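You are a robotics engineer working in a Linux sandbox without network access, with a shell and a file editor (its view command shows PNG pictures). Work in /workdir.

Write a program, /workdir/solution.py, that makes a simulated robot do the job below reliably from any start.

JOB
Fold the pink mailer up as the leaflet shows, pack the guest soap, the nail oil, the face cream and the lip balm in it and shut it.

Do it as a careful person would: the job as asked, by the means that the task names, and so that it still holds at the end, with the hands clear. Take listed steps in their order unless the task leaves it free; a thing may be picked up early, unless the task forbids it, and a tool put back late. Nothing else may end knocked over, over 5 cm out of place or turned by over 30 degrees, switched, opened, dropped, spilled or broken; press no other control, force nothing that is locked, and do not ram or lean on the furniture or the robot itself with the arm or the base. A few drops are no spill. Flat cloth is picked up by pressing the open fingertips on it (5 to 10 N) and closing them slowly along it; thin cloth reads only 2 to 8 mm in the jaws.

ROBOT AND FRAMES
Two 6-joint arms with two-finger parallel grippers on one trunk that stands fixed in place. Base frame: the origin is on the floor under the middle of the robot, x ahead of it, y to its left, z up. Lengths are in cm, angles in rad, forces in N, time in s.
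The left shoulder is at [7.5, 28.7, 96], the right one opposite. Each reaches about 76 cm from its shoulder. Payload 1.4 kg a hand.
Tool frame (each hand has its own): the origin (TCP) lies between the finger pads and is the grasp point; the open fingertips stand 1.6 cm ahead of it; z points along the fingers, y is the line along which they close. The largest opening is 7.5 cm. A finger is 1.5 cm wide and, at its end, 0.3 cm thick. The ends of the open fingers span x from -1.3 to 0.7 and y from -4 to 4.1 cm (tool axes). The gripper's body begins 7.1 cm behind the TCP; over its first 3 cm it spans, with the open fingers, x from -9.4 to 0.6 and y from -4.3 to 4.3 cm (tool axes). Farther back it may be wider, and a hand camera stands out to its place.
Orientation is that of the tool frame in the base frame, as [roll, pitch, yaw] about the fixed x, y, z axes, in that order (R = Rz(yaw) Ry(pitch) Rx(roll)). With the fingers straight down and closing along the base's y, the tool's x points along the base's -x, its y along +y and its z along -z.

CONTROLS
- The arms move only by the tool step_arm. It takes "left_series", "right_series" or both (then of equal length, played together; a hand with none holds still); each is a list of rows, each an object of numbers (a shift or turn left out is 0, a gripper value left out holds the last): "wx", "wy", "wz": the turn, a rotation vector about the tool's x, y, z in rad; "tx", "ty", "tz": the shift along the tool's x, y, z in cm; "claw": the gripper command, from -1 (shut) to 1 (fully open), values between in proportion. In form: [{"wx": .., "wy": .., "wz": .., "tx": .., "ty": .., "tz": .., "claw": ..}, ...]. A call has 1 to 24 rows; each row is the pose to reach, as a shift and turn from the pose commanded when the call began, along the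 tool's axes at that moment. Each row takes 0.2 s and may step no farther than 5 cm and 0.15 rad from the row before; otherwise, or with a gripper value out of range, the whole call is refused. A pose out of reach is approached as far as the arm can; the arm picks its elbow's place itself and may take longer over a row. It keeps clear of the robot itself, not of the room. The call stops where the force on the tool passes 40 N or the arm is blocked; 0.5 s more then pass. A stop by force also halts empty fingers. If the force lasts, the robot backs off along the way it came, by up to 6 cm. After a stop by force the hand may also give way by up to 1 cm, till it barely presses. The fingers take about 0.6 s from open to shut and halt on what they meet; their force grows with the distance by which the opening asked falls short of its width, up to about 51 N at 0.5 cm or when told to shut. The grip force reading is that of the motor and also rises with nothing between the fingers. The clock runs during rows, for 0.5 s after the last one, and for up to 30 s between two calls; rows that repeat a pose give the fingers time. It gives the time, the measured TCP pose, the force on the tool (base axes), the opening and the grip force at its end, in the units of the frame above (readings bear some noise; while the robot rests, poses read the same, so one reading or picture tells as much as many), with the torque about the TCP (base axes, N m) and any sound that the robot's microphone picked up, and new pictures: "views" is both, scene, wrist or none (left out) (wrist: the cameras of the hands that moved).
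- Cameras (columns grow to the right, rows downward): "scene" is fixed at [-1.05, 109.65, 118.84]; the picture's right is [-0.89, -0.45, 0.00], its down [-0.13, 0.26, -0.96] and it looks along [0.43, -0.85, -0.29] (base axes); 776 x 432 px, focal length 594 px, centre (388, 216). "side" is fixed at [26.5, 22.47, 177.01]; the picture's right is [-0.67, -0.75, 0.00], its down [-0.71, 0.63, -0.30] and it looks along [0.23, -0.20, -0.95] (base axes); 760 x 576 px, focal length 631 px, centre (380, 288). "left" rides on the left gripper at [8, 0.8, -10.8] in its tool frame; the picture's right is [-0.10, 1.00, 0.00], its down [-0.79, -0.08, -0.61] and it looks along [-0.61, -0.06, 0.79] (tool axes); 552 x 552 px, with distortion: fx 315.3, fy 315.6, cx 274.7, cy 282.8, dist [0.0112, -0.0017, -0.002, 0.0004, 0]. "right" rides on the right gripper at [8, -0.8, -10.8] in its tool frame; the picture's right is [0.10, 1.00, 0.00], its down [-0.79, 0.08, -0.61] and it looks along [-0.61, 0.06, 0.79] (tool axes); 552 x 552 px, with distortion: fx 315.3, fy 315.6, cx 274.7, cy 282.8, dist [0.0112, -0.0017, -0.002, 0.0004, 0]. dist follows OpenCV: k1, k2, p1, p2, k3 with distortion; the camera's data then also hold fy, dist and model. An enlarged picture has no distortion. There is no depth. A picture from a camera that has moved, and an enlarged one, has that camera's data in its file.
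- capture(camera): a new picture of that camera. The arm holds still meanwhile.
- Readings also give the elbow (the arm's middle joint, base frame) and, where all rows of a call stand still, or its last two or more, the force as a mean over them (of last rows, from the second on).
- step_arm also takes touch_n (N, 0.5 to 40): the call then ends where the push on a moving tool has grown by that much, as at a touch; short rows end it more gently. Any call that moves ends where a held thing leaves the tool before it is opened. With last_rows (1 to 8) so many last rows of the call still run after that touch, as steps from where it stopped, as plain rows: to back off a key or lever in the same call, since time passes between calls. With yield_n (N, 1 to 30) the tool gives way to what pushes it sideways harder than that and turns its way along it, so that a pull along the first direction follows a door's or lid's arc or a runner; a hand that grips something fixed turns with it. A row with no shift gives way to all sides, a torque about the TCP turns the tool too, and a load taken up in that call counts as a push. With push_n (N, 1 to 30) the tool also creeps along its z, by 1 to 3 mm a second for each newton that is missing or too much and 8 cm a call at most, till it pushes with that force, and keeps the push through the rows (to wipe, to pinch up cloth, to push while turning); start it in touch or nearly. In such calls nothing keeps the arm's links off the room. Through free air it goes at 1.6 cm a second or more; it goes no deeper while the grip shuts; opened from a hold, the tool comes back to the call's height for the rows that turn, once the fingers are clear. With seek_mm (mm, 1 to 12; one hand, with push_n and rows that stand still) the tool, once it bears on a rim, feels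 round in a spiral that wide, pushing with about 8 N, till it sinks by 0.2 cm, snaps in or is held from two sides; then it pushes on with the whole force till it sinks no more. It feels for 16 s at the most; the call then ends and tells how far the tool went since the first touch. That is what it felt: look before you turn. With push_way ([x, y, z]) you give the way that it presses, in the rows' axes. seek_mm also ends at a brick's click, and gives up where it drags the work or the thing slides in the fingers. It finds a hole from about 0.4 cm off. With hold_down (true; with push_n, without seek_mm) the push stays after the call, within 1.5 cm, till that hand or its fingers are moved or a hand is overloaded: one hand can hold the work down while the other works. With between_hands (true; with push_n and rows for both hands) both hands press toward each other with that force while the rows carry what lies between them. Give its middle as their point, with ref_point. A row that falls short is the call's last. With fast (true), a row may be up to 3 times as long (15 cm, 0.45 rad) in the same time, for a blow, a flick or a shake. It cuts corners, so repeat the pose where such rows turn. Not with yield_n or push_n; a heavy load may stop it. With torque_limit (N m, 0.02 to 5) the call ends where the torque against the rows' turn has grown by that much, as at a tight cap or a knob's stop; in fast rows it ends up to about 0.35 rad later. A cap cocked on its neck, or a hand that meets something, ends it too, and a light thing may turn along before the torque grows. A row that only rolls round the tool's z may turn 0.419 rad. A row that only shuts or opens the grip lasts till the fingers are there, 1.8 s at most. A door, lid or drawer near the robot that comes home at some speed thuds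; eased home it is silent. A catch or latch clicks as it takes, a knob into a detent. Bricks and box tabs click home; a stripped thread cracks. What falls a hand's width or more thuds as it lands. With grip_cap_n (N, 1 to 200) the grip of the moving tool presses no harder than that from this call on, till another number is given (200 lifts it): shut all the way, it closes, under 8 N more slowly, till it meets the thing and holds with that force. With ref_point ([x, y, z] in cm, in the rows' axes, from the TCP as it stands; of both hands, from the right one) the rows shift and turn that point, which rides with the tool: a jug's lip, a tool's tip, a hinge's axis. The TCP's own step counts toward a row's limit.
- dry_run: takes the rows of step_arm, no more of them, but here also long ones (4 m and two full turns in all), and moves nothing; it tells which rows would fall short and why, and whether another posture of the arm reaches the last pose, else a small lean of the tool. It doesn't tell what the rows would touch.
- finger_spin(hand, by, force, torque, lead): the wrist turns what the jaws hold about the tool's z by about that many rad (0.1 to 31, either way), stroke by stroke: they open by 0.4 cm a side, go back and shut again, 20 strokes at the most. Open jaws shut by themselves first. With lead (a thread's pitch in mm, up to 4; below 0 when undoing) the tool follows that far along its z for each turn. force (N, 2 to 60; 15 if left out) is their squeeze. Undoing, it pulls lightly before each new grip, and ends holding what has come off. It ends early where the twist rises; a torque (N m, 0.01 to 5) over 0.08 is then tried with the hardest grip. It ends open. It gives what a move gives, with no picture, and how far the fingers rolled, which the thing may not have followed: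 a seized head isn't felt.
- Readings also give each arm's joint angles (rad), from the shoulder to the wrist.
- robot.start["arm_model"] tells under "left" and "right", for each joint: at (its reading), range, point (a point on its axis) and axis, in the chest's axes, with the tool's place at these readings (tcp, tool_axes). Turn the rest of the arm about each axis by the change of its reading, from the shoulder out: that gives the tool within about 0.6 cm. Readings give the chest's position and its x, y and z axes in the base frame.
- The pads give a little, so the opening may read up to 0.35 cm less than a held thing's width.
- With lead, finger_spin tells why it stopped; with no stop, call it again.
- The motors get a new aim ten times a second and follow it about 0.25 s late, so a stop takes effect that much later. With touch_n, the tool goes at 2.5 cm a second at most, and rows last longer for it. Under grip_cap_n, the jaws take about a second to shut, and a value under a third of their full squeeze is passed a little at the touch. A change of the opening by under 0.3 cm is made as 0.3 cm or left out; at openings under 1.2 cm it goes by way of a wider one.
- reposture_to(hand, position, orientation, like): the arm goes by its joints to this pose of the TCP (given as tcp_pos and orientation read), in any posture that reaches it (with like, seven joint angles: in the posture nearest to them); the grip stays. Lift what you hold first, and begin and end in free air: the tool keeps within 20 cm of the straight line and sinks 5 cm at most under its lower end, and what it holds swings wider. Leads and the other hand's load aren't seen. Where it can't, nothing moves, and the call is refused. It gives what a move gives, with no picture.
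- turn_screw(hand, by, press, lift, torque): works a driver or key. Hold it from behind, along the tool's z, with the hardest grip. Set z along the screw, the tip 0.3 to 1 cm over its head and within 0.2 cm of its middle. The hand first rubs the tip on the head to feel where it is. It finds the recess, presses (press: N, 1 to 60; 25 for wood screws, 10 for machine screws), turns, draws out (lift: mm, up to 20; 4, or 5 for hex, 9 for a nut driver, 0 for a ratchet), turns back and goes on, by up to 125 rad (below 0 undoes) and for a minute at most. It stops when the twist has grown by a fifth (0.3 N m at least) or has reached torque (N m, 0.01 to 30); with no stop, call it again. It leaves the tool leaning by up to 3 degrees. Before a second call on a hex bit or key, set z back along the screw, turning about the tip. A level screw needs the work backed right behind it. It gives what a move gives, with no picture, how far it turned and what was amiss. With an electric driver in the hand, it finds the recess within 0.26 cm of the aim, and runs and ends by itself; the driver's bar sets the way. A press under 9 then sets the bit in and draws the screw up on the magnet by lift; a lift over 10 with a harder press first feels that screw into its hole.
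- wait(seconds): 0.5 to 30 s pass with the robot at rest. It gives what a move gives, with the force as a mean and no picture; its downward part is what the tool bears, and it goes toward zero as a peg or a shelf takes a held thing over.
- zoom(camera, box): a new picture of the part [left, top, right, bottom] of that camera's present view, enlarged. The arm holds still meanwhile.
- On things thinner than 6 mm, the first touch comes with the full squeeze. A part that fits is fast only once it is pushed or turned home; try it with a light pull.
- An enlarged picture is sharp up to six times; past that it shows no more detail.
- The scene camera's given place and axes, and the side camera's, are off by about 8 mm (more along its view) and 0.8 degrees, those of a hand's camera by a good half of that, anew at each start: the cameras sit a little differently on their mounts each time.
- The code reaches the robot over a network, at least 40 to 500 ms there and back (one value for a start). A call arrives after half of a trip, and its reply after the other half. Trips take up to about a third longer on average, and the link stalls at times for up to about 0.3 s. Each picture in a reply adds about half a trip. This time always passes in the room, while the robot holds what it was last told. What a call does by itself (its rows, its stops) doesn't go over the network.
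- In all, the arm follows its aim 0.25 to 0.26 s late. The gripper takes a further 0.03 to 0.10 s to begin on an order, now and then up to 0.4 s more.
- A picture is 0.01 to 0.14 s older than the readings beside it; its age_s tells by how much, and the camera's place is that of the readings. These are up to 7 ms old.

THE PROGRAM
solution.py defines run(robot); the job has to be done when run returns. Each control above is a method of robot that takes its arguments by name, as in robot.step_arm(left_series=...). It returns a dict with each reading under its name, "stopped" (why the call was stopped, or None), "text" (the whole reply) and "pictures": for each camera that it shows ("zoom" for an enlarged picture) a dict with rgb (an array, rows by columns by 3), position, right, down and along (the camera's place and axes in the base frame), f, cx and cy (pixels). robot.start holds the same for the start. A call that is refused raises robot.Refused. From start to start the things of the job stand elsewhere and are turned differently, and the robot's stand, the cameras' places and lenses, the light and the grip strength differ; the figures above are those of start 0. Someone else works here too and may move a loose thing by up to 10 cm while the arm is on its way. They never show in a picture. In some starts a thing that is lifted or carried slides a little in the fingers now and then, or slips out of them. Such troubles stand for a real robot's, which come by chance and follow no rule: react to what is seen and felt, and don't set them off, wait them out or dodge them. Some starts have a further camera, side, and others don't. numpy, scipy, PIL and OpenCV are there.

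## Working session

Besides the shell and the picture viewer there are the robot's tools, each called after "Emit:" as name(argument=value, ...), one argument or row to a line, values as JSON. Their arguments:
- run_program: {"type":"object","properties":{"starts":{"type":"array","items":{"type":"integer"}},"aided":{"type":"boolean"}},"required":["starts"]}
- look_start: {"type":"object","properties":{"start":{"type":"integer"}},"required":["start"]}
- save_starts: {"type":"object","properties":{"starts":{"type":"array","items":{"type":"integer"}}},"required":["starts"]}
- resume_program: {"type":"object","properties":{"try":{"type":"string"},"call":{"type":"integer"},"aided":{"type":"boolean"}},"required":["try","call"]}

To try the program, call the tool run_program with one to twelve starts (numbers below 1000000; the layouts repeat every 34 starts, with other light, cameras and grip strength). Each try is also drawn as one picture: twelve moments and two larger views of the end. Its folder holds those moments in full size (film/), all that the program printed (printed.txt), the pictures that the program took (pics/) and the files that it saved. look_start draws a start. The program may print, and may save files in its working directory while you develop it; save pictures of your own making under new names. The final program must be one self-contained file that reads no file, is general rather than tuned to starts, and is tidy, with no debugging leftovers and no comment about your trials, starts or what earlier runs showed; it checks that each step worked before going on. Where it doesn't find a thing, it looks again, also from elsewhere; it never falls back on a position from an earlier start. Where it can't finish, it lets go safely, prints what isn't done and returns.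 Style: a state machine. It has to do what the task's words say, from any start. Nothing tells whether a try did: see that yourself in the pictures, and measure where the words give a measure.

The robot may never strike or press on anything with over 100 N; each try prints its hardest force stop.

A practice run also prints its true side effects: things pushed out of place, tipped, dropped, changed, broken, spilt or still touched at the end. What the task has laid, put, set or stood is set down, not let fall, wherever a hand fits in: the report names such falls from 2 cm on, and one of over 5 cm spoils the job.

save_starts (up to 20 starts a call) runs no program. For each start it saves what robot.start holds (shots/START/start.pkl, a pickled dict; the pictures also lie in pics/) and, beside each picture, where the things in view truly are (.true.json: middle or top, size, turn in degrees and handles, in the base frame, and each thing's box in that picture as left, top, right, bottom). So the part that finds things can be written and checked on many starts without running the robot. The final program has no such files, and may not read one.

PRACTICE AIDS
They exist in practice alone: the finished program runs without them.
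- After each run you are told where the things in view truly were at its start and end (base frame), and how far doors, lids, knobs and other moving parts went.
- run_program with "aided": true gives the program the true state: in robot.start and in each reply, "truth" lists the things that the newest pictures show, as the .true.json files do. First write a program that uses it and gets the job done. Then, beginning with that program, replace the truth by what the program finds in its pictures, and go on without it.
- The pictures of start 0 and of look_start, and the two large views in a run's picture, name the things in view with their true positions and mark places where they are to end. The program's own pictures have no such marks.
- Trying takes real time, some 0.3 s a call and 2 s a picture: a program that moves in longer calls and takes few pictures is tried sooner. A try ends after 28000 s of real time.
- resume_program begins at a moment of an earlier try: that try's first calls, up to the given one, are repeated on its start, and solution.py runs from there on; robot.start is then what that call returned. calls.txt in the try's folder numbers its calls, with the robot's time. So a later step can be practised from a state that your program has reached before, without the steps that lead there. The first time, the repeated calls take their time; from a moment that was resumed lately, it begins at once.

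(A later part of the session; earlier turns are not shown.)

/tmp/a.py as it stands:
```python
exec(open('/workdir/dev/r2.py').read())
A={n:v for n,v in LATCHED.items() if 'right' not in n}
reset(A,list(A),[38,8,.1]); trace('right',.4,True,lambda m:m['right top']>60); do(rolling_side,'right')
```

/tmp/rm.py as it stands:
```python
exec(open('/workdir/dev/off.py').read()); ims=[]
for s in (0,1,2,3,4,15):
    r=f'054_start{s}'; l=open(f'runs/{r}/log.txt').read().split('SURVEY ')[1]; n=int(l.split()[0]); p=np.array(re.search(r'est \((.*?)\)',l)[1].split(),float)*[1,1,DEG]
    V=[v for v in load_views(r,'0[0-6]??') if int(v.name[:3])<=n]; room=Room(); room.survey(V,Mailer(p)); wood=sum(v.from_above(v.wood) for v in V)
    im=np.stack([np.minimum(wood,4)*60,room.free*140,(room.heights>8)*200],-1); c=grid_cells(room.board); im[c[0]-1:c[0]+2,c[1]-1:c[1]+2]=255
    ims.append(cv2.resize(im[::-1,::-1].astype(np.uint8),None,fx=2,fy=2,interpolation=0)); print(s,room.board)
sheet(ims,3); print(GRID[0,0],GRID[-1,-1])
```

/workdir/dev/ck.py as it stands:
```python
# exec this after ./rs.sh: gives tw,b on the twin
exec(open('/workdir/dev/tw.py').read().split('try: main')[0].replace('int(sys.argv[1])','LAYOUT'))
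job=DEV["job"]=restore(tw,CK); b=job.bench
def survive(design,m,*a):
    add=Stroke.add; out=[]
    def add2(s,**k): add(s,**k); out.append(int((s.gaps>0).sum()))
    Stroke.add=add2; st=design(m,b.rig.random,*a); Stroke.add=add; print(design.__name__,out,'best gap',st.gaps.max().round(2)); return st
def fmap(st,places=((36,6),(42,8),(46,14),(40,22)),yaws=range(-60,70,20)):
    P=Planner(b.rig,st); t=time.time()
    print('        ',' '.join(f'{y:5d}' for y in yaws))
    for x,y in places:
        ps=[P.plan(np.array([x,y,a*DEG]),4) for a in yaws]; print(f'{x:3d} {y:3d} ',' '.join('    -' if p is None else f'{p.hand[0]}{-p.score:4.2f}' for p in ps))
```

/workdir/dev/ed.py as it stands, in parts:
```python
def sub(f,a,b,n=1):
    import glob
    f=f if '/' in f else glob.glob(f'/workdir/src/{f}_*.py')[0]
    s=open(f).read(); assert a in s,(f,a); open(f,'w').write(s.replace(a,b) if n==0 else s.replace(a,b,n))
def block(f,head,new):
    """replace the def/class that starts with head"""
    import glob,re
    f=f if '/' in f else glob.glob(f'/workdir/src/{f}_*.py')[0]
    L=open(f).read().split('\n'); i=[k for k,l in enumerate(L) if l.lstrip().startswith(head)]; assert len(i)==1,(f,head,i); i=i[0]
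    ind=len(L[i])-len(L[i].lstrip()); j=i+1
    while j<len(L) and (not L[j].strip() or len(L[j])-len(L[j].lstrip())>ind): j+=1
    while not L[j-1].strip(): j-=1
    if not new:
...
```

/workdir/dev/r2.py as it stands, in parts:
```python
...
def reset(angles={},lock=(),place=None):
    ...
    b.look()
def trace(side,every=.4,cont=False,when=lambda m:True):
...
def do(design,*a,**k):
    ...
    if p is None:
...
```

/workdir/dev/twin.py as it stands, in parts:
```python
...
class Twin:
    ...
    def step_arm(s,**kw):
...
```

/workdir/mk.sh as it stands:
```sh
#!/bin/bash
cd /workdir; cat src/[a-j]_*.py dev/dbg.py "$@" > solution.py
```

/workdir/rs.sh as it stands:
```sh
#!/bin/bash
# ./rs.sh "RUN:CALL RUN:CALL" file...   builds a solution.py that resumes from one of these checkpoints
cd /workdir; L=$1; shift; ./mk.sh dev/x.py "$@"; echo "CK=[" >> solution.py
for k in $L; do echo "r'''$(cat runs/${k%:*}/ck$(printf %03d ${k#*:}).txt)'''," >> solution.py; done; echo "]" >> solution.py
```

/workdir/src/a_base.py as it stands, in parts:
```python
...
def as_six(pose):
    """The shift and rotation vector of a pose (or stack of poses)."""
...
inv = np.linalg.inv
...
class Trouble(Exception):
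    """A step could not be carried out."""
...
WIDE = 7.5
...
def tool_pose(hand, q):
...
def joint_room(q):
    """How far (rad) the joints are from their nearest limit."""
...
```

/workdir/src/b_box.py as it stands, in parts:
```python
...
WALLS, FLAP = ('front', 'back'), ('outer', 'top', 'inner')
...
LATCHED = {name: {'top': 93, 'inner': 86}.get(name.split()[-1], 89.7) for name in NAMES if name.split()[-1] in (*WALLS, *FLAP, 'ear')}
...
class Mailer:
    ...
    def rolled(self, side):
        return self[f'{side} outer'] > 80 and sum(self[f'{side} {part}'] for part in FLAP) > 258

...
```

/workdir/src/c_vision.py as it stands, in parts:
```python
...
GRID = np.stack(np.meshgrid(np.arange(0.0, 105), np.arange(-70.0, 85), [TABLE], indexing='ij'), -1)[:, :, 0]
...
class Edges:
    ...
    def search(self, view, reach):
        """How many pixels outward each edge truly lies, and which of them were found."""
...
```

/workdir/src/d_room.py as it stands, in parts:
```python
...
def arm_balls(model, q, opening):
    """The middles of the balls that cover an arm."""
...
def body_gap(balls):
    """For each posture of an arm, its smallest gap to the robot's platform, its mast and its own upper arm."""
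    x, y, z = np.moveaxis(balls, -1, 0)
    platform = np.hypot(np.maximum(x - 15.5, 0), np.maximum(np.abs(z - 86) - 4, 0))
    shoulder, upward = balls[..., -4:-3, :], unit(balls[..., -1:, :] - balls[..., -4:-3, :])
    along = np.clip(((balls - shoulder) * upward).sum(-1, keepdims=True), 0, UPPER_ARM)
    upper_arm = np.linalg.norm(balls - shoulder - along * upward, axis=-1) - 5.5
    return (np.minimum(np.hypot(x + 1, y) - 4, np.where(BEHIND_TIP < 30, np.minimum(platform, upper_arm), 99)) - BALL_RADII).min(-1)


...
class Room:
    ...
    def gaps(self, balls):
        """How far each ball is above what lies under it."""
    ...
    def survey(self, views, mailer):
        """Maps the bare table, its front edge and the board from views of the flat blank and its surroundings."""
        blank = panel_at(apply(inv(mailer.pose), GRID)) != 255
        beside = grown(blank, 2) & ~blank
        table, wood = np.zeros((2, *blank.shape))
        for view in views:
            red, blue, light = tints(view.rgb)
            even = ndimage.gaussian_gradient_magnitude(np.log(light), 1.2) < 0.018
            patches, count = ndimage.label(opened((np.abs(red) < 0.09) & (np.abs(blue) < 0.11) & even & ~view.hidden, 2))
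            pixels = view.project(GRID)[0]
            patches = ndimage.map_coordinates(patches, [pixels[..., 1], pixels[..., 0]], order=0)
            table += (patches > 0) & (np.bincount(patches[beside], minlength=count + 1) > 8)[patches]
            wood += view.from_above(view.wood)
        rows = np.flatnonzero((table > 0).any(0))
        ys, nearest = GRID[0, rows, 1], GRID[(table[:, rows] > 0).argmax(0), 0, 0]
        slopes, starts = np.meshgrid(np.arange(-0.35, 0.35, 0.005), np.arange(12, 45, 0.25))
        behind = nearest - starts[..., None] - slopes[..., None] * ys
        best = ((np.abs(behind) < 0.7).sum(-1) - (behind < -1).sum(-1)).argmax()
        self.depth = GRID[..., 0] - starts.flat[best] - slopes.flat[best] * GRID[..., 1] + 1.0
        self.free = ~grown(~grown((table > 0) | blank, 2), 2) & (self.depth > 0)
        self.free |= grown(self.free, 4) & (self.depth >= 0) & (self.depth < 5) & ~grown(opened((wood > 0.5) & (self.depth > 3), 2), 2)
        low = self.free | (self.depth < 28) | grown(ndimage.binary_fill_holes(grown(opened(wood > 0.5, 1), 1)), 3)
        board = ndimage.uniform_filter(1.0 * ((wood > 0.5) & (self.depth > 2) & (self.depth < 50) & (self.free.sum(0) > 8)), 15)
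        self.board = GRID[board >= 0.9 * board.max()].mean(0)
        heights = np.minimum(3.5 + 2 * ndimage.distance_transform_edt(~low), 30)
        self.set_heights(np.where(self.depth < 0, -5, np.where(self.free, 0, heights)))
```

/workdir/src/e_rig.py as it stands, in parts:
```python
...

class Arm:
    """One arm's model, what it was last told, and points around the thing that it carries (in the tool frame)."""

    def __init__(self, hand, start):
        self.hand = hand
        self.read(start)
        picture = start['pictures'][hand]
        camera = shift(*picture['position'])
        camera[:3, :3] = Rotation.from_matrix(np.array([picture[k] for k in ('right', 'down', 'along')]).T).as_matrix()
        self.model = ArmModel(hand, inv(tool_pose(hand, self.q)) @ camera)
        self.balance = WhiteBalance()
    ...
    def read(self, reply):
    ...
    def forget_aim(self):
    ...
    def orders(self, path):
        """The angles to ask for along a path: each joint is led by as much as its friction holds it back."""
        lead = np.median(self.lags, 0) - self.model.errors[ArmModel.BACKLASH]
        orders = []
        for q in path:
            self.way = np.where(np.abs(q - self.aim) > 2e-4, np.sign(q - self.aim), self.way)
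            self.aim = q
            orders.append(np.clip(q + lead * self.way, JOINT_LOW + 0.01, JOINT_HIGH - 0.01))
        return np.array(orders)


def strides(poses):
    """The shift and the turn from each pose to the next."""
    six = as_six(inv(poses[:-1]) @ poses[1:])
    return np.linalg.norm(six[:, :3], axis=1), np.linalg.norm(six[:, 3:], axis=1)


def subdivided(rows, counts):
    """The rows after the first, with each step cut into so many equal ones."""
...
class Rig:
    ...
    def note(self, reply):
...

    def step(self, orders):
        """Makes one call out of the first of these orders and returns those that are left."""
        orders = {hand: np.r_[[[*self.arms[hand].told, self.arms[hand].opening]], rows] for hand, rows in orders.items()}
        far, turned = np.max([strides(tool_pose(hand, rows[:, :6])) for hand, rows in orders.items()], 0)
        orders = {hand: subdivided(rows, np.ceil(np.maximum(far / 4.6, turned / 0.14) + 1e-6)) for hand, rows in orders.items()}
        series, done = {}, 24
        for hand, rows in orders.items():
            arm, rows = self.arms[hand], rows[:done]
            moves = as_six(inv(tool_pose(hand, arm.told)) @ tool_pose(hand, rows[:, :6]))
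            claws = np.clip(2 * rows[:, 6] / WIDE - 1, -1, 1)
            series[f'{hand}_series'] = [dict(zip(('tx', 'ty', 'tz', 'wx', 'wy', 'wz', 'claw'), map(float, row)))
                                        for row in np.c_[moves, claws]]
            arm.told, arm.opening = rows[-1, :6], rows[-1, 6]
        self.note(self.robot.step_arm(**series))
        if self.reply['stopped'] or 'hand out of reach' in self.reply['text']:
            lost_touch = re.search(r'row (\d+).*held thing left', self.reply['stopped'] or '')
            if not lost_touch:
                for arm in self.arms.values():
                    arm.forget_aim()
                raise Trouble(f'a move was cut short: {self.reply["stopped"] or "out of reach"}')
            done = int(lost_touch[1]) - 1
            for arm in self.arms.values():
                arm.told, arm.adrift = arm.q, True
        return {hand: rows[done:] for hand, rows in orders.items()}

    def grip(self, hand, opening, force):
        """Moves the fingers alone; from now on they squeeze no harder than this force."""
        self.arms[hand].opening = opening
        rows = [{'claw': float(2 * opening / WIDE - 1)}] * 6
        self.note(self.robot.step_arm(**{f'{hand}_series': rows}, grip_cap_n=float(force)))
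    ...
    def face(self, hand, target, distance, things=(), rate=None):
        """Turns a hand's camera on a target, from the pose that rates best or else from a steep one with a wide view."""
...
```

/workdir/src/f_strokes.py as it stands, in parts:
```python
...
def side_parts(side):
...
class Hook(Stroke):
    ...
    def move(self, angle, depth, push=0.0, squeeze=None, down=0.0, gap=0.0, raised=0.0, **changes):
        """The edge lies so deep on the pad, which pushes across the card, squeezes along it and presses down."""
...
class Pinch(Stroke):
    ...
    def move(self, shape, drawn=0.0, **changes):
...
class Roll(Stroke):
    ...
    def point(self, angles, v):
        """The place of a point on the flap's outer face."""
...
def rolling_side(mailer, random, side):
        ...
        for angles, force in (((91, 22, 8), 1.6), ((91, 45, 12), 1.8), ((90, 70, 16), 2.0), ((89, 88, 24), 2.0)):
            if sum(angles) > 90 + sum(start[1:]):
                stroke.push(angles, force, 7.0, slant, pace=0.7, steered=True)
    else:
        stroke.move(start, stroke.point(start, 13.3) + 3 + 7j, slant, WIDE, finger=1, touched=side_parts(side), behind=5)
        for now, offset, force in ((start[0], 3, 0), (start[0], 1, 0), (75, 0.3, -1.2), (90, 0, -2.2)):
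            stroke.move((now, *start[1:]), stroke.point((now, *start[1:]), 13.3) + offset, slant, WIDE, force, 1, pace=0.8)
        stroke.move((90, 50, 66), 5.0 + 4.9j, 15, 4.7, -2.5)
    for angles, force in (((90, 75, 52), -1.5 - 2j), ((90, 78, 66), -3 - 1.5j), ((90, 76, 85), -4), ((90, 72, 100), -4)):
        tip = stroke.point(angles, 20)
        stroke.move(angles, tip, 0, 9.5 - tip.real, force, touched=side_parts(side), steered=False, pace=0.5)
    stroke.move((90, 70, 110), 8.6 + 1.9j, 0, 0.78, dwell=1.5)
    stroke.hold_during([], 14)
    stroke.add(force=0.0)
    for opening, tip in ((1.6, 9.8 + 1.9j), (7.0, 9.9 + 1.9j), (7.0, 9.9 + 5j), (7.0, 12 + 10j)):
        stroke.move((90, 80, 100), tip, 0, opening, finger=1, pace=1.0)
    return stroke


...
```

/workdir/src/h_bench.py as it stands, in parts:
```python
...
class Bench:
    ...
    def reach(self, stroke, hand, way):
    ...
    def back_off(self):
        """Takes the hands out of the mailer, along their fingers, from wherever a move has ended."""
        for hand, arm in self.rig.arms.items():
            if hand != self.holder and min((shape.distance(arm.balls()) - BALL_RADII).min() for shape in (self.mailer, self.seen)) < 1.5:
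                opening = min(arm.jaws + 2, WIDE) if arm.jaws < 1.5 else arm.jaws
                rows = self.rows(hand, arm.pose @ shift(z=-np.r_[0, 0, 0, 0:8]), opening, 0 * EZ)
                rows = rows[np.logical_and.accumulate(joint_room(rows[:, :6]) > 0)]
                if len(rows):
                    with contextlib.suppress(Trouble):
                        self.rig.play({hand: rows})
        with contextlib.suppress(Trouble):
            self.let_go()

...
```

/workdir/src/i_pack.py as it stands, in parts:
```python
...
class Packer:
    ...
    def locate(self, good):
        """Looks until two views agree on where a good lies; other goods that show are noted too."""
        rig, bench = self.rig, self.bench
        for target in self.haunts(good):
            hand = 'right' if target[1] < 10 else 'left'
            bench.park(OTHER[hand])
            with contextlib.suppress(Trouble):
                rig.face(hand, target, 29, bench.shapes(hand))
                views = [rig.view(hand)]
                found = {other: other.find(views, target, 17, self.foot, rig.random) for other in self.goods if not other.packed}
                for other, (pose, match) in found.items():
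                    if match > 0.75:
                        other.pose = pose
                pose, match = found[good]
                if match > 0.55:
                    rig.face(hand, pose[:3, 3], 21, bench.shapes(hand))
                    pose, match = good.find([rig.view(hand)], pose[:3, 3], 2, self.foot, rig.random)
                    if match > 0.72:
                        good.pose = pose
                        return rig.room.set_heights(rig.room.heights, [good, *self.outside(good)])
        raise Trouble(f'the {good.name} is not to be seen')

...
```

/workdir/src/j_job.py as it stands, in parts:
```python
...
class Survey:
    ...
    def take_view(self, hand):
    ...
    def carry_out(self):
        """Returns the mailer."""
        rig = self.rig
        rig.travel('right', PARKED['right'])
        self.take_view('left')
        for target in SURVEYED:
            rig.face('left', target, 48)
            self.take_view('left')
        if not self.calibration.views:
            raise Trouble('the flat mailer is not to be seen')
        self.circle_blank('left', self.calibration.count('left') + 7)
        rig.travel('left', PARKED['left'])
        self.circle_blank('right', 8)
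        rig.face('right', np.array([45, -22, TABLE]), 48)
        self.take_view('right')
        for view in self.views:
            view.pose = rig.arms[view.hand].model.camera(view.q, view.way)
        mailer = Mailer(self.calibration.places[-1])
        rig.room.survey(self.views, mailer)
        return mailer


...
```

```bash
cd /workdir && cat > /tmp/e.py <<'EOF'
exec(open('/workdir/dev/ed.py').read())
sub('d',"np.hypot(np.maximum(x - 15.5, 0), np.maximum(np.abs(z - 86) - 4, 0))","np.hypot(np.maximum(x - 16.4, 0), np.maximum(z - 90, 0))")
sub('d','''        board = ndimage.uniform_filter(1.0 * ((wood > 0.5) & (self.depth > 2) & (self.depth < 50) & (self.free.sum(0) > 8)), 15)
        self.board = GRID[board >= 0.9 * board.max()].mean(0)
''','''        board = ndimage.gaussian_filter(1.0 * ((wood > 0.5) & (self.depth > 2) & ~self.free), 5)
        self.board = GRID.reshape(-1, 3)[np.argmax(board * ndimage.uniform_filter(1.0 * self.free, 45)**2)]
''')
block('e','def step(self, orders)','''
    def step(self, orders):
        """Makes one call out of the first of these orders and returns those that are left."""
        orders = {hand: np.r_[[[*self.arms[hand].told, self.arms[hand].opening]], rows] for hand, rows in orders.items()}
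        far, turned = np.max([strides(tool_pose(hand, rows[:, :6])) for hand, rows in orders.items()], 0)
        counts = np.ceil(np.maximum(far / 4.6, turned / 0.14) + 1e-6)
        orders = {hand: np.r_[rows[:1], subdivided(rows, counts)] for hand, rows in orders.items()}
        self.note(self.robot.step_arm(**{f'{hand}_series': self.arms[hand].series(rows[1:ROWS + 1]) for hand, rows in orders.items()}))
        done = self.rows_done(orders)
        return {hand: rows[done + 1:] for hand, rows in orders.items()}

    def rows_done(self, orders):
        """How many rows the last call has run; if it ended early, what the arms are told now is worked out."""
        short = re.search(r'(\\w+) hand out of reach.*?row (\\d+).*?short by ([\\d.]+) cm', self.reply['text'])
        lost_touch = re.search(r'row (\\d+).*held thing left', self.reply['stopped'] or '')
        if lost_touch:
            for arm in self.arms.values():
                arm.told, arm.adrift = arm.q, True
            return int(lost_touch[1]) - 1
        if not short and not self.reply['stopped']:
            return ROWS
        for hand, arm in self.arms.items():
            arm.forget_aim()
            if not self.reply['stopped']:
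                ends = orders[hand][int(short[2]) - 1:][:2, :6]
                share = min(float(short[3]) / (strides(tool_pose(hand, ends))[0][0] + 0.01), 1) * (hand == short[1])
                arm.told = ends[1] + share * (ends[0] - ends[1])
        raise Trouble(f'a move was cut short: {self.reply["stopped"] or "out of reach"}')
''')
sub('e','''        return np.array(orders)

''','''        return np.array(orders)

    def series(self, rows):
        """The rows (six joint angles and the opening) as the robot takes them."""
        moves = as_six(inv(tool_pose(self.hand, self.told)) @ tool_pose(self.hand, rows[:, :6]))
        self.told, self.opening = rows[-1, :6], rows[-1, 6]
        return [dict(zip(('tx', 'ty', 'tz', 'wx', 'wy', 'wz', 'claw'), map(float, row)))
                for row in np.c_[moves, np.clip(2 * rows[:, 6] / WIDE - 1, -1, 1)]]

''')
sub('e','''moving

class Arm:''','''moving

ROWS = 24  # in one call


class Arm:''')
sub('h','''                rows = rows[np.logical_and.accumulate(joint_room(rows[:, :6]) > 0)]
''','''                gaps = body_gap(arm_balls(arm.model, rows[:, :6], opening))
                rows = rows[np.logical_and.accumulate((joint_room(rows[:, :6]) > 0) & (gaps >= min(gaps[0], 0.5)))]
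''')
sub('b',"return self[f'{side} outer'] > 80 and sum(self[f'{side} {part}'] for part in FLAP) > 258","return self[f'{side} outer'] > 78 and sum(self[f'{side} {part}'] for part in FLAP) > 235")
sub('j','''            rig.face('left', target, 48)
            self.take_view('left')
''','''            with contextlib.suppress(Trouble):
                rig.face('left', target, 48)
                self.take_view('left')
''')
EOF
python /tmp/e.py && ./mk.sh dev/x.py && python /tmp/rm.py; grep -h "hand out of reach" runs/*/log.txt | grep -v "short by" | head; ./rs.sh 054_start4:265 && time timeout 500 python /tmp/a.py
```

```text
0 [ 53. -21.  74.]
1 [ 41. -21.  74.]
2 [ 50. -15.  74.]
3 [ 59. -14.  74.]
4 [ 48. -26.  74.]
15 [ 43. -28.  74.]
[  0. -70.  74.] [104.  84.  74.]
23.8 90 89 89 67 15 tip [-0.5  4.1  6.9] jaw 7.0  ( f1 ,  inner ) F[-1.3 -0.5 -1.7] at[-1.1 -4.1 7.2]
24.2 90 89 86 73 15 tip [-0.5  4.3  6.5] jaw 7.0  ( f1 ,  inner ) F[-1.3 -0.3 -1.5] at[-1.2 -4.3 6.8]
24.6 90 89 84 86 15 tip [-0.6  4.5  5.7] jaw 7.0  ( f1 ,  inner ) F[-1.4 -0.5 -1.5] at[-1.2 -4.5 5.9]
25.0 90 89 82 91 23 tip [-0.6  4.8  4.8] jaw 7.0  ( f1 ,  inner ) F[-1.2 -0.5 -2.4] at[-1.2 -4.8 4.8]  (  outer ,  front ear ) F[-0. 0.2 0.1] at[-0.9 -9.2 0.5]  (  front ear ,  inner ) F[2. 0.5 2.8] at[-5.3 -8.9 5.7]  (  back ear ,  inner ) F[-0.2 -0.2 3.1] at[ 5.3 -8.9 5.7]
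25.5 90 89 82 89 26 tip [-0.6  4.9  4.8] jaw 6.4  ( f1 ,  inner ) F[-1.1 0.4 -2.4] at[-1.2 -4.9 4.8]  (  front ear ,  inner ) F[ 1.1 -0.1 2. ] at[-5.3 -8.9 5.7]  (  back ear ,  inner ) F[-0.1 -0.5 2.2] at[ 5.3 -8.9 5.7]
25.9 90 89 85 88 30 tip [-0.7  4.9  4.5] jaw 5.3  ( f1 ,  inner ) F[-0.8 0.3 -1.4] at[-1.3 -4.9 4.4]  (  outer ,  front ear ) F[-0. 0.2 0.2] at[-0.9 -9.2 0.5]  (  outer ,  back ear ) F[ 0. 0.2 -0.1] at[ 0.9 -9.2 0.5]
26.3 90 89 90 92 30 tip [-0.7  5.2  4.2] jaw 4.3  ( f1 ,  inner ) F[-0.3 -1.8 -0.5] at[-1.3 -5.2 4. ]  (  outer , f-1 ) F[-0.2 -3.3 2. ] at[-0.1 -9.5 4.4]  (  outer ,  back ear ) F[ 0.1 0.2 -0.1] at[ 0.5 -9.2 4.2]
26.7 90 89 90 96 31 tip [-0.6  5.7  4.1] jaw 3.7  ( f1 ,  inner ) F[ 0.3 -0.8 -1.7] at[-1.2 -5.8 3.9]  (  outer , f-1 ) F[-0.6 -5.3 5.4] at[ 0.3 -9.4 6. ]  (  outer ,  front ear ) F[ 1.4 2.4 -0. ] at[-5.7 -9.1 5.7]  (  outer ,  back ear ) F[-0.2 2.2 -0. ] at[ 5.7 -9.1 5.7]
27.1 90 89 90 105 33 tip [-0.6  6.6  3.9] jaw 2.9  ( f1 ,  inner ) F[-0.2 -1.2 -1.7] at[-1.2 -6.6 3.7]  (  outer , f-1 ) F[-2.2 -6.6 5.5] at[ 0.4 -9.4 6. ]  (  outer ,  front ear ) F[-1.7 2.9 -0. ] at[-5.7 -9.1 5.7]  (  top ,  front ear ) F[-1.1 -0.4 -1.5] at[-5.4 -8.9 5.7]  (  outer ,  back ear ) F[-0.2 2.9 -0. ] at[ 5.7 -9.1 5.7]  (  top ,  back ear ) F[ 0.3 0.1 -1.2] at[ 5.4 -8.9 5.7]
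27.6 90 89 90 105 49 tip [-0.6  7.4  3.9] jaw 2.0  ( f1 ,  inner ) F[-0.5 -3. -1.4] at[-1.1 -7.5 3.7]  (  outer , f-1 ) F[-3.1 -9.1 5.6] at[ 0.2 -9.4 5.1]  (  outer ,  front ear ) F[ 1.7 2.8 -0. ] at[-5.7 -9.1 5.7]  (  top ,  front ear ) F[ 1.1 -0.5 -2.1] at[-5.4 -8.9 5.7]  (  outer ,  back ear ) F[-0.3 2.9 -0. ] at[ 5.7 -9.1 5.7]  (  top ,  back ear ) F[ 0.5 -0. -1.8] at[ 5.4 -8.9 5.7]
28.0 90 89 90 104 54 tip [-0.6  7.7  3.9] jaw 1.8  ( f1 ,  inner ) F[ 3.1 -35.7 -8.5] at[-1.1 -7.7 3.7]  (  outer , f-1 ) F[ -0.1 -41.1 0.7] at[-0. -9.4 4.2]  ( base ,  inner ) F[-0. 7.2 18.3] at[-0. -6.6 0.3]  (  top ,  front ear ) F[ 0.5 -0.2 -0.9] at[-5.4 -8.9 5.7]  (  top ,  back ear ) F[ 0. -0.3 -0.3] at[ 5.4 -8.9 5.7]
28.4 90 89 90 105 54 tip [-0.6  7.7  3.9] jaw 1.7  ( f1 ,  inner ) F[ 2. -48.2 -17.2] at[-1.1 -7.7 3.7]  (  outer , f-1 ) F[ -2.5 -51.6 -4.5] at[-0.5 -9.5 3.9]  ( base ,  inner ) F[-0. 11.8 22.9] at[-0. -6.7 0.3]  (  outer ,  front ear ) F[-0.1 0.2 0.1] at[-0.5 -9.2 3. ]  (  top ,  front ear ) F[-1.7 -0.9 -2.4] at[-5.4 -8.9 5.7]  (  top ,  back ear ) F[ 0.1 -1.8 -1.8] at[ 5.4 -8.9 5.7]
28.8 90 89 90 104 55 tip [-0.5  7.8  3.9] jaw 1.7  ( f1 ,  inner ) F[ 1.9 -49.3 -17.5] at[-1.1 -7.7 3.7]  (  outer , f-1 ) F[ -2.2 -51.8 -4.6] at[-0.6 -9.5 4. ]  ( base ,  inner ) F[-0. 11.6 24.7] at[-0. -6.7 0.3]  (  top ,  front ear ) F[-1.8 -1. -2.4] at[-5.4 -8.9 5.7]  (  top ,  back ear ) F[ 0.2 -1.8 -2.2] at[ 5.4 -8.9 5.7]
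29.2 90 89 89 104 56 tip [-0.5  7.8  3.9] jaw 1.7  ( f1 ,  inner ) F[ 1.7 -48.4 -16.8] at[-1.1 -7.8 3.7]  (  outer , f-1 ) F[ -2.5 -51.1 -4. ] at[-0.6 -9.5 4.2]  ( base ,  inner ) F[-0. 10.7 26. ] at[-0. -6.8 0.3]  (  top ,  front ear ) F[-1.2 -0.7 -1.7] at[-5.4 -8.9 5.7]  (  top ,  back ear ) F[ 0.1 -1.3 -1.3] at[ 5.4 -8.9 5.7]
29.7 90 89 89 103 57 tip [-0.5  7.8  3.9] jaw 1.7  ( f1 ,  inner ) F[ 1.9 -48.7 -17.5] at[-1.1 -7.8 3.7]  (  outer , f-1 ) F[ -2.4 -52.3 -4.3] at[-0.6 -9.5 4.3]  ( base ,  inner ) F[ 0. 10.6 27.5] at[ 0. -6.8 0.3]  (  outer ,  front ear ) F[-0. 0.2 0.1] at[-0.9 -9.2 0.5]  (  top ,  front ear ) F[-0.6 -0.3 -0.8] at[-5.4 -8.9 5.7]  (  top ,  back ear ) F[ 0. -0.4 -0.4] at[ 5.4 -8.9 5.7]
30.1 90 89 89 102 58 tip [-0.5  7.8  4. ] jaw 1.7  ( f1 ,  inner ) F[ 1.8 -48.1 -16.6] at[-1.1 -7.8 3.7]  (  outer , f-1 ) F[ -2.6 -51.5 -3.4] at[-0.6 -9.5 4.4]  ( base ,  inner ) F[-0. 10.4 27.2] at[-0. -6.9 0.3]
30.5 90 89 89 102 59 tip [-0.5  7.9  4. ] jaw 1.7  ( f1 ,  inner ) F[ 1.7 -48. -18.2] at[-1.1 -7.8 3.7]  (  outer , f-1 ) F[ -2.7 -51.7 0.9] at[-0.6 -9.5 4.3]  ( base ,  inner ) F[-0. 10.5 27.8] at[-0. -6.9 0.3]  (  outer ,  front ear ) F[-0. 0.2 0.1] at[-0.9 -9.2 0.5]
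30.9 90 89 89 101 61 tip [-0.5  7.9  4. ] jaw 1.6  ( f1 ,  inner ) F[ 1.3 -47.7 -21.3] at[-1.1 -7.9 3.7]  (  outer , f-1 ) F[ -2.3 -51.4 2.5] at[-0.6 -9.5 4.3]  ( base ,  inner ) F[-0. 10.5 30. ] at[-0. -6.9 0.3]
31.3 90 89 89 100 62 tip [-0.5  7.9  3.9] jaw 1.6  ( f1 ,  inner ) F[ 1.3 -48.1 -22.9] at[-1.1 -7.9 3.7]  (  outer , f-1 ) F[ -1.9 -51.4 2.8] at[-0.6 -9.5 4.3]  ( base ,  inner ) F[-0. 11.1 30.1] at[-0. -7. 0.3]  (  outer ,  front ear ) F[-0. 0.2 0.1] at[-0.9 -9.2 0.5]
31.8 90 89 89 99 63 tip [-0.5  7.9  3.9] jaw 1.6  ( f1 ,  inner ) F[ -0.1 -48.2 -21.1] at[-1.1 -7.9 3.7]  (  outer , f-1 ) F[ -3.3 -51.4 4.3] at[-0.7 -9.5 4.4]  ( base ,  inner ) F[ 0. 11. 30.8] at[ 0. -7. 0.3]  (  outer ,  back ear ) F[0. 0.2 0. ] at[ 0.9 -9.2 0.5]
32.2 90 89 89 98 64 tip [-0.5  7.9  3.9] jaw 1.6  ( f1 ,  inner ) F[ 1.6 -48.2 -21.1] at[-1.1 -7.9 3.7]  (  outer , f-1 ) F[ -1.1 -51.4 3.9] at[-0.6 -9.6 4.4]  ( base ,  inner ) F[ 0. 11.4 30.2] at[ 0. -7.1 0.3]  (  outer ,  front ear ) F[-0. 0.2 0.1] at[-0.9 -9.2 0.5]
32.6 90 89 89 97 66 tip [-0.5  7.9  3.9] jaw 1.6  ( f1 ,  inner ) F[ 0.4 -48.4 -20.8] at[-1.1 -7.9 3.7]  (  outer , f-1 ) F[ -2.5 -51.3 4.5] at[-0.6 -9.6 4.3]  ( base ,  inner ) F[ 0. 12.1 29.3] at[ 0. -7.1 0.3]
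33.0 90 89 89 96 67 tip [-0.5  7.9  3.9] jaw 1.6  ( f1 ,  inner ) F[ 1. -48.3 -20.3] at[-1.1 -7.9 3.7]  (  outer , f-1 ) F[ -1.7 -51.3 4. ] at[-0.5 -9.6 4.3]  ( base ,  inner ) F[-0. 12.6 28.3] at[-0. -7.1 0.3]
33.4 90 89 89 95 69 tip [-0.5  7.9  3.9] jaw 1.6  ( f1 ,  inner ) F[ 0.2 -48.7 -19.8] at[-1.1 -7.9 3.7]  (  outer , f-1 ) F[ -2.6 -51.1 4.3] at[-0.7 -9.5 4.3]  ( base ,  inner ) F[-0. 13.2 27.7] at[-0. -7.2 0.3]  (  outer ,  front ear ) F[-0. 0.2 -0.1] at[-0.9 -9.2 0.5]  (  outer ,  back ear ) F[ 0. 0.2 -0.1] at[ 0.9 -9.2 0.5]
33.8 90 89 89 93 71 tip [-0.5  7.9  3.9] jaw 1.6  ( f1 ,  inner ) F[ 0.7 -48.4 -18.8] at[-1. -7.9 3.7]  (  outer , f-1 ) F[ -1.6 -51.2 4.8] at[-0.6 -9.5 4.1]  ( base ,  inner ) F[-0. 14. 25.4] at[-0. -7.2 0.3]  (  outer ,  back ear ) F[ 0. 0.2 -0. ] at[ 0.9 -9.2 0.5]
34.2 90 89 89 92 73 tip [-0.5  8.   3.9] jaw 1.6  ( f1 ,  inner ) F[ 0.7 -48.5 -18.5] at[-1. -7.9 3.7]  (  outer , f-1 ) F[ -1.5 -51.2 4.9] at[-0.6 -9.5 4.1]  ( base ,  inner ) F[-0. 14.6 24.4] at[-0. -7.3 0.3]
34.6 90 89 89 90 76 tip [-0.5  8.   3.9] jaw 1.5  ( f1 ,  inner ) F[ 0.3 -48.3 -19.9] at[-1. -8. 3.7]  (  outer , f-1 ) F[ -2.1 -51.1 3.8] at[-0.6 -9.5 4. ]  ( base ,  inner ) F[-0. 15.1 25.1] at[-0. -7.4 0.3]
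35.0 90 89 89 86 82 tip [-0.5  8.1  3.9] jaw 1.4  ( f1 ,  inner ) F[ 1.4 -47.9 -22.6] at[-1. -8. 3.6]  (  outer , f-1 ) F[ -1.5 -51.2 2.2] at[-0.5 -9.5 3.9]  ( base ,  inner ) F[-0. 16. 26.6] at[-0. -7.6 0.3]  (  outer ,  front ear ) F[ 0. 0.2 -0.1] at[-0.9 -9.2 0.5]  (  outer ,  back ear ) F[ 0. 0.2 -0. ] at[ 0.9 -9.2 0.5]
35.4 90 89 90 76 100 tip [-0.5  8.3  3.9] jaw 1.1  ( f1 ,  inner ) F[ 0.5 -31.4 -15.3] at[-1. -8.3 3.6]  (  outer , f-1 ) F[ -2.5 -34.1 9.2] at[-0.5 -9.5 3.9]  ( base ,  inner ) F[-0. 12. 20.] at[-0. -8.4 0.3]  (  outer ,  front ear ) F[ 0.1 0.7 -0. ] at[-4.3 -9.2 5.6]  (  outer ,  back ear ) F[-0. 0.8 -0. ] at[ 4.4 -9.2 5.6]
35.8 90 89 90 77 102 tip [-0.5  8.5  3.8] jaw 1.0  ( f1 ,  inner ) F[ 1. -19.6 -10.1] at[-1.3 -8.5 4.1]  (  outer , f-1 ) F[ -1.1 -21.1 12. ] at[ 0. -9.5 4.2]  ( base ,  inner ) F[-0. 5.5 11.5] at[-0. -8.4 0.3]
36.2 90 89 89 84 97 tip [-0.5  8.5  3.7] jaw 1.0  ( f1 ,  inner ) F[ 1.4 -19.3 -2.7] at[-1.5 -8.6 5.8]  (  outer , f-1 ) F[ -1.5 -20.1 19.7] at[ 0.2 -9.5 6. ]
36.6 90 89 89 89 91 tip [-0.5  8.5  3.6] jaw 1.0  ( f1 ,  inner ) F[ 1.2 -19.2 -2.2] at[-1.5 -8.5 5.8]  (  outer , f-1 ) F[ -1.4 -20.1 19. ] at[ 0.3 -9.5 6. ]
37.0 90 89 89 93 87 tip [-0.5  8.5  3.6] jaw 1.0  ( f1 ,  inner ) F[ 1.2 -19. -1.9] at[-1.5 -8.5 5.7]  (  outer , f-1 ) F[ -1.4 -19.8 18.9] at[ 0.3 -9.5 6. ]
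37.4 90 89 89 98 82 tip [-0.5  8.5  3.5] jaw 1.0  ( f1 ,  inner ) F[ 1. -17.5 -5.8] at[-1.3 -8.6 5.9]  (  outer , f-1 ) F[ -1.7 -18.4 16.1] at[ 0.4 -9.5 6. ]  (  outer ,  back ear ) F[ 0. 0.2 -0.1] at[ 0.6 -9.2 0.8]
37.8 90 89 89 101 80 tip [-0.5  8.5  3.4] jaw 1.0  ( f1 ,  inner ) F[ 0.7 -17.5 -7.4] at[-1.3 -8.6 5.8]  (  outer , f-1 ) F[ -1.2 -18.5 12.8] at[ 0.5 -9.5 6. ]
38.2 90 89 89 101 80 tip [-0.4  8.5  3.4] jaw 1.0  ( f1 ,  inner ) F[ 0.6 -17.4 -8. ] at[-1.3 -8.6 5.8]  (  outer , f-1 ) F[ -1. -17.9 11.6] at[ 0.5 -9.5 6. ]
38.6 90 89 89 101 80 tip [-0.4  8.5  3.4] jaw 1.0  ( f1 ,  inner ) F[ 0.8 -17.7 -8.2] at[-1.2 -8.6 5.8]  (  outer , f-1 ) F[ -1.3 -18. 11.5] at[ 0.6 -9.5 6. ]
39.0 90 89 89 101 80 tip [-0.4  8.5  3.3] jaw 1.0  ( f1 ,  inner ) F[ 0.6 -17.5 -8.8] at[-1.2 -8.6 5.8]  (  outer , f-1 ) F[ -0.8 -17.9 10.4] at[ 0.6 -9.5 6. ]
39.4 90 89 89 101 80 tip [-0.4  8.5  3.3] jaw 1.0  ( f1 ,  inner ) F[ 0.3 -17.9 -4.2] at[-1.2 -8.6 5.8]  (  outer , f-1 ) F[ -1.1 -19.6 15.9] at[-0.1 -9.5 6. ]
39.8 90 89 89 101 80 tip [-0.4  8.5  3.3] jaw 1.0  ( f1 ,  inner ) F[ 0.5 -18.3 -4.8] at[-1.4 -8.6 5.6]  (  outer , f-1 ) F[ -0.8 -18.9 8.4] at[-0.3 -9.5 6. ]
40.2 90 89 89 101 80 tip [-0.4  8.5  3.2] jaw 1.0  ( f1 ,  inner ) F[ 0.7 -18.4 -2.4] at[-1.4 -8.6 5.6]  (  outer , f-1 ) F[ -0.7 -18.8 3.7] at[-0.3 -9.5 6. ]
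40.6 90 89 89 101 80 tip [-0.4  8.5  3.3] jaw 1.0  ( f1 ,  inner ) F[ -4.6 -18.2 4. ] at[-0.2 -8.6 5.5]  (  outer , f-1 ) F[ -4.7 -18.2 3.7] at[-0.6 -9.5 5.7]  (  front ear ,  inner ) F[-0. 0.5 -0.3] at[-5.4 -8.9 5.7]  (  back ear ,  inner ) F[ 0. 0.5 -0.3] at[ 5.3 -8.9 5.7]
41.0 90 89 89 100 80 tip [-0.6  7.5  2.8] jaw 2.7  ( base ,  inner ) F[-0. -0.9 -0. ] at[-0. -8.4 0. ]  (  front ear ,  inner ) F[-0. 0.5 0. ] at[-5.3 -8.9 5.7]  (  back ear ,  inner ) F[-0. 0.5 0. ] at[ 5.3 -8.9 5.7]
41.4 90 89 89 100 80 tip [-1.1  5.2  2.2] jaw 4.8  ( base ,  inner ) F[-0. -0.9 -0. ] at[-0. -8.4 0. ]  (  front ear ,  inner ) F[-0. 0.5 0. ] at[-5.3 -8.9 5.7]  (  back ear ,  inner ) F[-0. 0.5 0. ] at[ 5.3 -8.9 5.7]
41.8 90 89 89 100 80 tip [-1.1  3.1  2.2] jaw 7.0  ( base ,  inner ) F[-0. -0.9 -0. ] at[-0. -8.4 0. ]  (  front ear ,  inner ) F[-0. 0.5 0. ] at[-5.3 -8.9 5.7]  (  back ear ,  inner ) F[-0. 0.5 0. ] at[ 5.3 -8.9 5.7]
42.2 90 89 89 100 80 tip [-1.2  2.9  3.2] jaw 7.0  ( base ,  inner ) F[-0. -0.9 -0. ] at[-0. -8.4 0. ]  (  front ear ,  inner ) F[-0. 0.5 0. ] at[-5.3 -8.9 5.7]  (  back ear ,  inner ) F[-0. 0.5 0. ] at[ 5.3 -8.9 5.7]
42.6 90 89 89 100 80 tip [-1.1  2.8  4.9] jaw 7.0  ( base ,  inner ) F[-0. -0.9 -0. ] at[-0. -8.4 0. ]  (  front ear ,  inner ) F[-0. 0.5 0. ] at[-5.3 -8.9 5.7]  (  back ear ,  inner ) F[-0. 0.5 0. ] at[ 5.3 -8.9 5.7]
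43.0 90 89 89 100 80 tip [-1.   3.5  6.5] jaw 7.0  ( base ,  inner ) F[-0. -0.9 -0. ] at[-0. -8.4 0. ]  (  front ear ,  inner ) F[-0. 0.5 0. ] at[-5.3 -8.9 5.7]  (  back ear ,  inner ) F[-0. 0.5 0. ] at[ 5.3 -8.9 5.7]
43.4 90 89 89 100 80 tip [-1.1  4.2  8.1] jaw 7.0  ( base ,  inner ) F[-0. -0.9 -0. ] at[-0. -8.4 0. ]  (  front ear ,  inner ) F[-0. 0.5 0. ] at[-5.3 -8.9 5.7]  (  back ear ,  inner ) F[-0. 0.5 0. ] at[ 5.3 -8.9 5.7]
43.8 90 89 89 100 80 tip [-1.   4.8  9.8] jaw 7.0  ( base ,  inner ) F[-0. -0.9 -0. ] at[-0. -8.4 0. ]  (  front ear ,  inner ) F[-0. 0.5 0. ] at[-5.3 -8.9 5.7]  (  back ear ,  inner ) F[-0. 0.5 0. ] at[ 5.3 -8.9 5.7]
44.2 90 89 89 100 80 tip [-1.   5.  10.4] jaw 7.0  ( base ,  inner ) F[-0. -0.9 -0. ] at[-0. -8.4 0. ]  (  front ear ,  inner ) F[-0. 0.5 0. ] at[-5.3 -8.9 5.7]  (  back ear ,  inner ) F[-0. 0.5 0. ] at[ 5.3 -8.9 5.7]
44.6 90 89 89 100 80 tip [-1.   5.  10.4] jaw 7.0  ( base ,  inner ) F[-0. -0.9 -0. ] at[-0. -8.4 0. ]  (  front ear ,  inner ) F[-0. 0.5 0. ] at[-5.3 -8.9 5.7]  (  back ear ,  inner ) F[-0. 0.5 0. ] at[ 5.3 -8.9 5.7]
45.0 90 89 89 100 80 tip [-1.   5.  10.4] jaw 7.0  ( base ,  inner ) F[-0. -0.9 -0. ] at[-0. -8.4 0. ]  (  front ear ,  inner ) F[-0. 0.5 0. ] at[-5.3 -8.9 5.7]  (  back ear ,  inner ) F[-0. 0.5 0. ] at[ 5.3 -8.9 5.7]
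  45.3 rolling_side ('right',) r-1.09 (38.16 8.02 5.3) tilt 0 front=90 back=89 lfe=90 lbe=90 lo=89 lt=93 li=86 rfe=90 rbe=90 ro=89 rt=100 ri=80
real	0m7.683s
user	0m8.249s
sys	0m0.082s
```

```bash
cd /workdir && cat > /tmp/e.py <<'EOF'
exec(open('/workdir/dev/ed.py').read())
sub('f','''    for angles, force in (((90, 75, 52), -1.5 - 2j), ((90, 78, 66), -3 - 1.5j), ((90, 76, 85), -4), ((90, 72, 100), -4)):
        tip = stroke.point(angles, 20)
        stroke.move(angles, tip, 0, 9.5 - tip.real, force, touched=side_parts(side), steered=False, pace=0.5)
    stroke.move((90, 70, 110), 8.6 + 1.9j, 0, 0.78, dwell=1.5)
''','''    for angles, tip, force in (((90, 80, 48), 5.3 + 3.5j, -1.5 - 2.5j), ((90, 85, 60), 5.7 + 2j, -3.5j), ((90, 85, 68), 6.1 + 1.3j, -2j)):
        stroke.move(angles, tip, 0, 9.6 - tip.real, force, touched=side_parts(side), steered=True, pace=0.5)
    stroke.move((90, 70, 110), 8.6 + 1.5j, 0, 0.78, -1, steered=False, dwell=1.5)
''')
sub('f',"((1.6, 9.8 + 1.9j), (7.0, 9.9 + 1.9j),","((1.6, 9.8 + 1.5j), (7.0, 9.9 + 1.9j),")
EOF
python /tmp/e.py; ./rs.sh 054_start4:265; cat > /tmp/a.py <<'EOF'
exec(open('/workdir/dev/r2.py').read())
A={n:v for n,v in LATCHED.items() if 'right' not in n}
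reset(A,list(A),[38,8,.1]); trace('right',.7,False,lambda m:m['right top']>60); do(rolling_side,'right')
EOF
timeout 500 python /tmp/a.py | head -24; grep -B1 -A32 -m1 "rolling_sides" runs/054_start4/log.txt | cut -c1-170
```

```text
24.3 90 89 87 73 15 tip [-0.4  4.3  6.5] jaw 7.0
25.1 90 89 83 91 23 tip [-0.4  4.8  4.8] jaw 7.0
25.8 90 89 84 89 31 tip [-0.5  5.   4.4] jaw 5.9
26.5 90 89 90 93 33 tip [-0.7  5.2  3.8] jaw 4.3
27.2 90 89 90 101 33 tip [-0.7  5.4  3.1] jaw 4.1
27.9 90 89 89 102 49 tip [-1.2  5.8  1.2] jaw 3.9
28.7 90 89 89 100 54 tip [-1.2  6.1  1.2] jaw 3.5
29.4 90 89 90 93 70 tip [-1.2  7.   1.2] jaw 2.5
30.1 90 89 89 76 104 tip [-1.2  8.5  1.2] jaw 1.0
30.8 90 89 89 76 104 tip [-1.2  8.5  1.2] jaw 1.0
31.5 90 89 89 76 104 tip [-1.2  8.5  1.2] jaw 1.0
32.2 90 89 89 76 104 tip [-1.2  8.5  1.2] jaw 1.0
32.9 90 89 89 77 103 tip [-1.2  8.5  1.2] jaw 1.0
33.6 90 89 89 78 103 tip [-1.2  8.5  1.2] jaw 1.0
34.3 90 89 89 78 102 tip [-1.2  8.5  1.2] jaw 1.0
35.0 90 89 89 79 101 tip [-1.2  8.5  1.1] jaw 1.0
35.7 90 89 89 80 100 tip [-1.2  8.5  1.1] jaw 1.0
36.4 90 89 89 81 100 tip [-1.2  8.5  1.1] jaw 1.0
37.1 90 89 89 81 100 tip [-1.2  8.5  1.1] jaw 1.0
37.8 90 89 89 81 99 tip [-1.2  8.5  1. ] jaw 1.0
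38.5 90 89 89 81 99 tip [-1.2  8.5  1. ] jaw 1.0
39.2 90 89 89 81 99 tip [-1.2  8.5  1. ] jaw 1.0
39.9 90 89 89 81 99 tip [-1.2  8.5  1. ] jaw 1.0
40.6 90 89 89 81 99 tip [-1.2  8.5  0.9] jaw 1.0
       err (-0.00 0.04 0.1) 
-- rolling_sides left
   plan left -1.74 [3.0,9.5,4.2] up[-4,1,9] cam[-9,1,-4] hold [-5.6,-5.4,3.4] up[0,-6,8] cam[0,-8,-6] call 265
     confirm 267 r (0.18 0.10 -0.1) agree 1026>1027 sh0.92 true (-0.02 0.05 0.0)
      . 268 r err [-0.  -0.1 -0.1] F [-0.5 -0.7  1.1] jaw 0.24 
      . 269 r err [-0.4 -0.4 -0.5] F [ -0.5  -0.9 -13. ] jaw 0.24 
      . 271 l err [-0.3  0.  -0.4] F [-3.7  0.3  0.1] jaw 0.2 
      . 274 l err [ 0.  -0.2  0. ] F [-0.6 -0.6 -0. ] jaw 6.94 
      . 275 l err [ 0.1 -0.2 -0. ] F [-1.  -0.2  0. ] jaw 6.95 
      . 276 l err [ 0.1 -0.2 -0.1] F [-1.1  0.7  0. ] jaw 6.95 
      . 277 l err [ 0.2 -0.2  0. ] F [-0.8  1.4 -0.7] jaw 6.96 
      . 278 l err [0.4 0.  1. ] F [ 5.1 -0.6 -9.6] jaw 0.96 
      . 280 l err [-0.2  0.   0.4] F [  3.3  -0.2 -19.5] jaw 0.83 
      . 281 r err [-0.2 -0.1 -0.3] F [-0.  -0.7  0.4] jaw 3.55 
      . 284 r err [-0.8  0.  -0.7] F [-3.5 -0.7 -7.1] jaw 0.21 
      . 286 r err [ 0.1 -0.1 -0.2] F [-1.  -0.2  1.1] jaw 3.5 
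      . 289 r err [-0.   0.1  0. ] F [-0.3  0.7 -0.4] jaw 7.02 
      . 290 r err [ 0.   0.2 -0.1] F [-0.5  0.3 -1. ] jaw 7.02 
      . 291 r err [ 0.1  0.3 -0.2] F [-0.6 -0.7 -1.1] jaw 7.03 
      . 292 r err [0.1 0.1 0.1] F [-0.1 -1.1 -1.7] jaw 7.03 
      . 293 r err [0.2 0.5 1.6] F [ 2.2  1.6 -5.1] jaw 1.63 
      . 295 r err [-0.2  0.3  1.1] F [  2.2   1.1 -17.9] jaw 1.61 
      . 296 l err [-0.  0. -0.] F [0.1 0.1 0.1] jaw 6.96 
      . 298 r err [ 0.1 -0.1 -0.2] F [-0.6  0.   0.5] jaw 7.03 
  LOOK 310 885s n6 sh0.94 cpu18 (38.59 15.32 -6.5)  front=80 back=80 lfe=87 lbe=82 lo=52 lt=39 li=66 rfe=85 rbe=83 ro=49 rt=43 ri=57 
       err (-0.02 -0.01 -0.4) lt=4 li=-5 rt=-10 ri=15
-- pressing_ridge left
   plan left -0.34 [-0.9,10.7,5.6] up[-4,8,4] cam[-9,-3,-2] hold [-5.6,-5.0,3.2] up[0,-1,10] cam[0,-10,-1] call 310
     confirm 312 r (0.05 0.16 0.0) agree 1262>1269 sh0.81 true (-0.02 0.03 0.3)
      . 313 r err [-0.  -0.1 -0.1] F [-0.2  0.   0.6] jaw 0.23 
      . 314 r err [-0.2 -0.1 -0.4] F [ -0.1  -0.2 -13.8] jaw 0.23 
      . 316 l err [ 0.  -0.  -0.5] F [ -1.3  -3.3 -10.8] jaw 3.73 
      . 317 l err [-0.3 -0.2 -0.5] F [ -1.1  -2.5 -20.4] jaw 5.18 
      . 319 l err [ 0. -0.  0.] F [ 0.3 -0.4 -0.3] jaw 7.5 
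```

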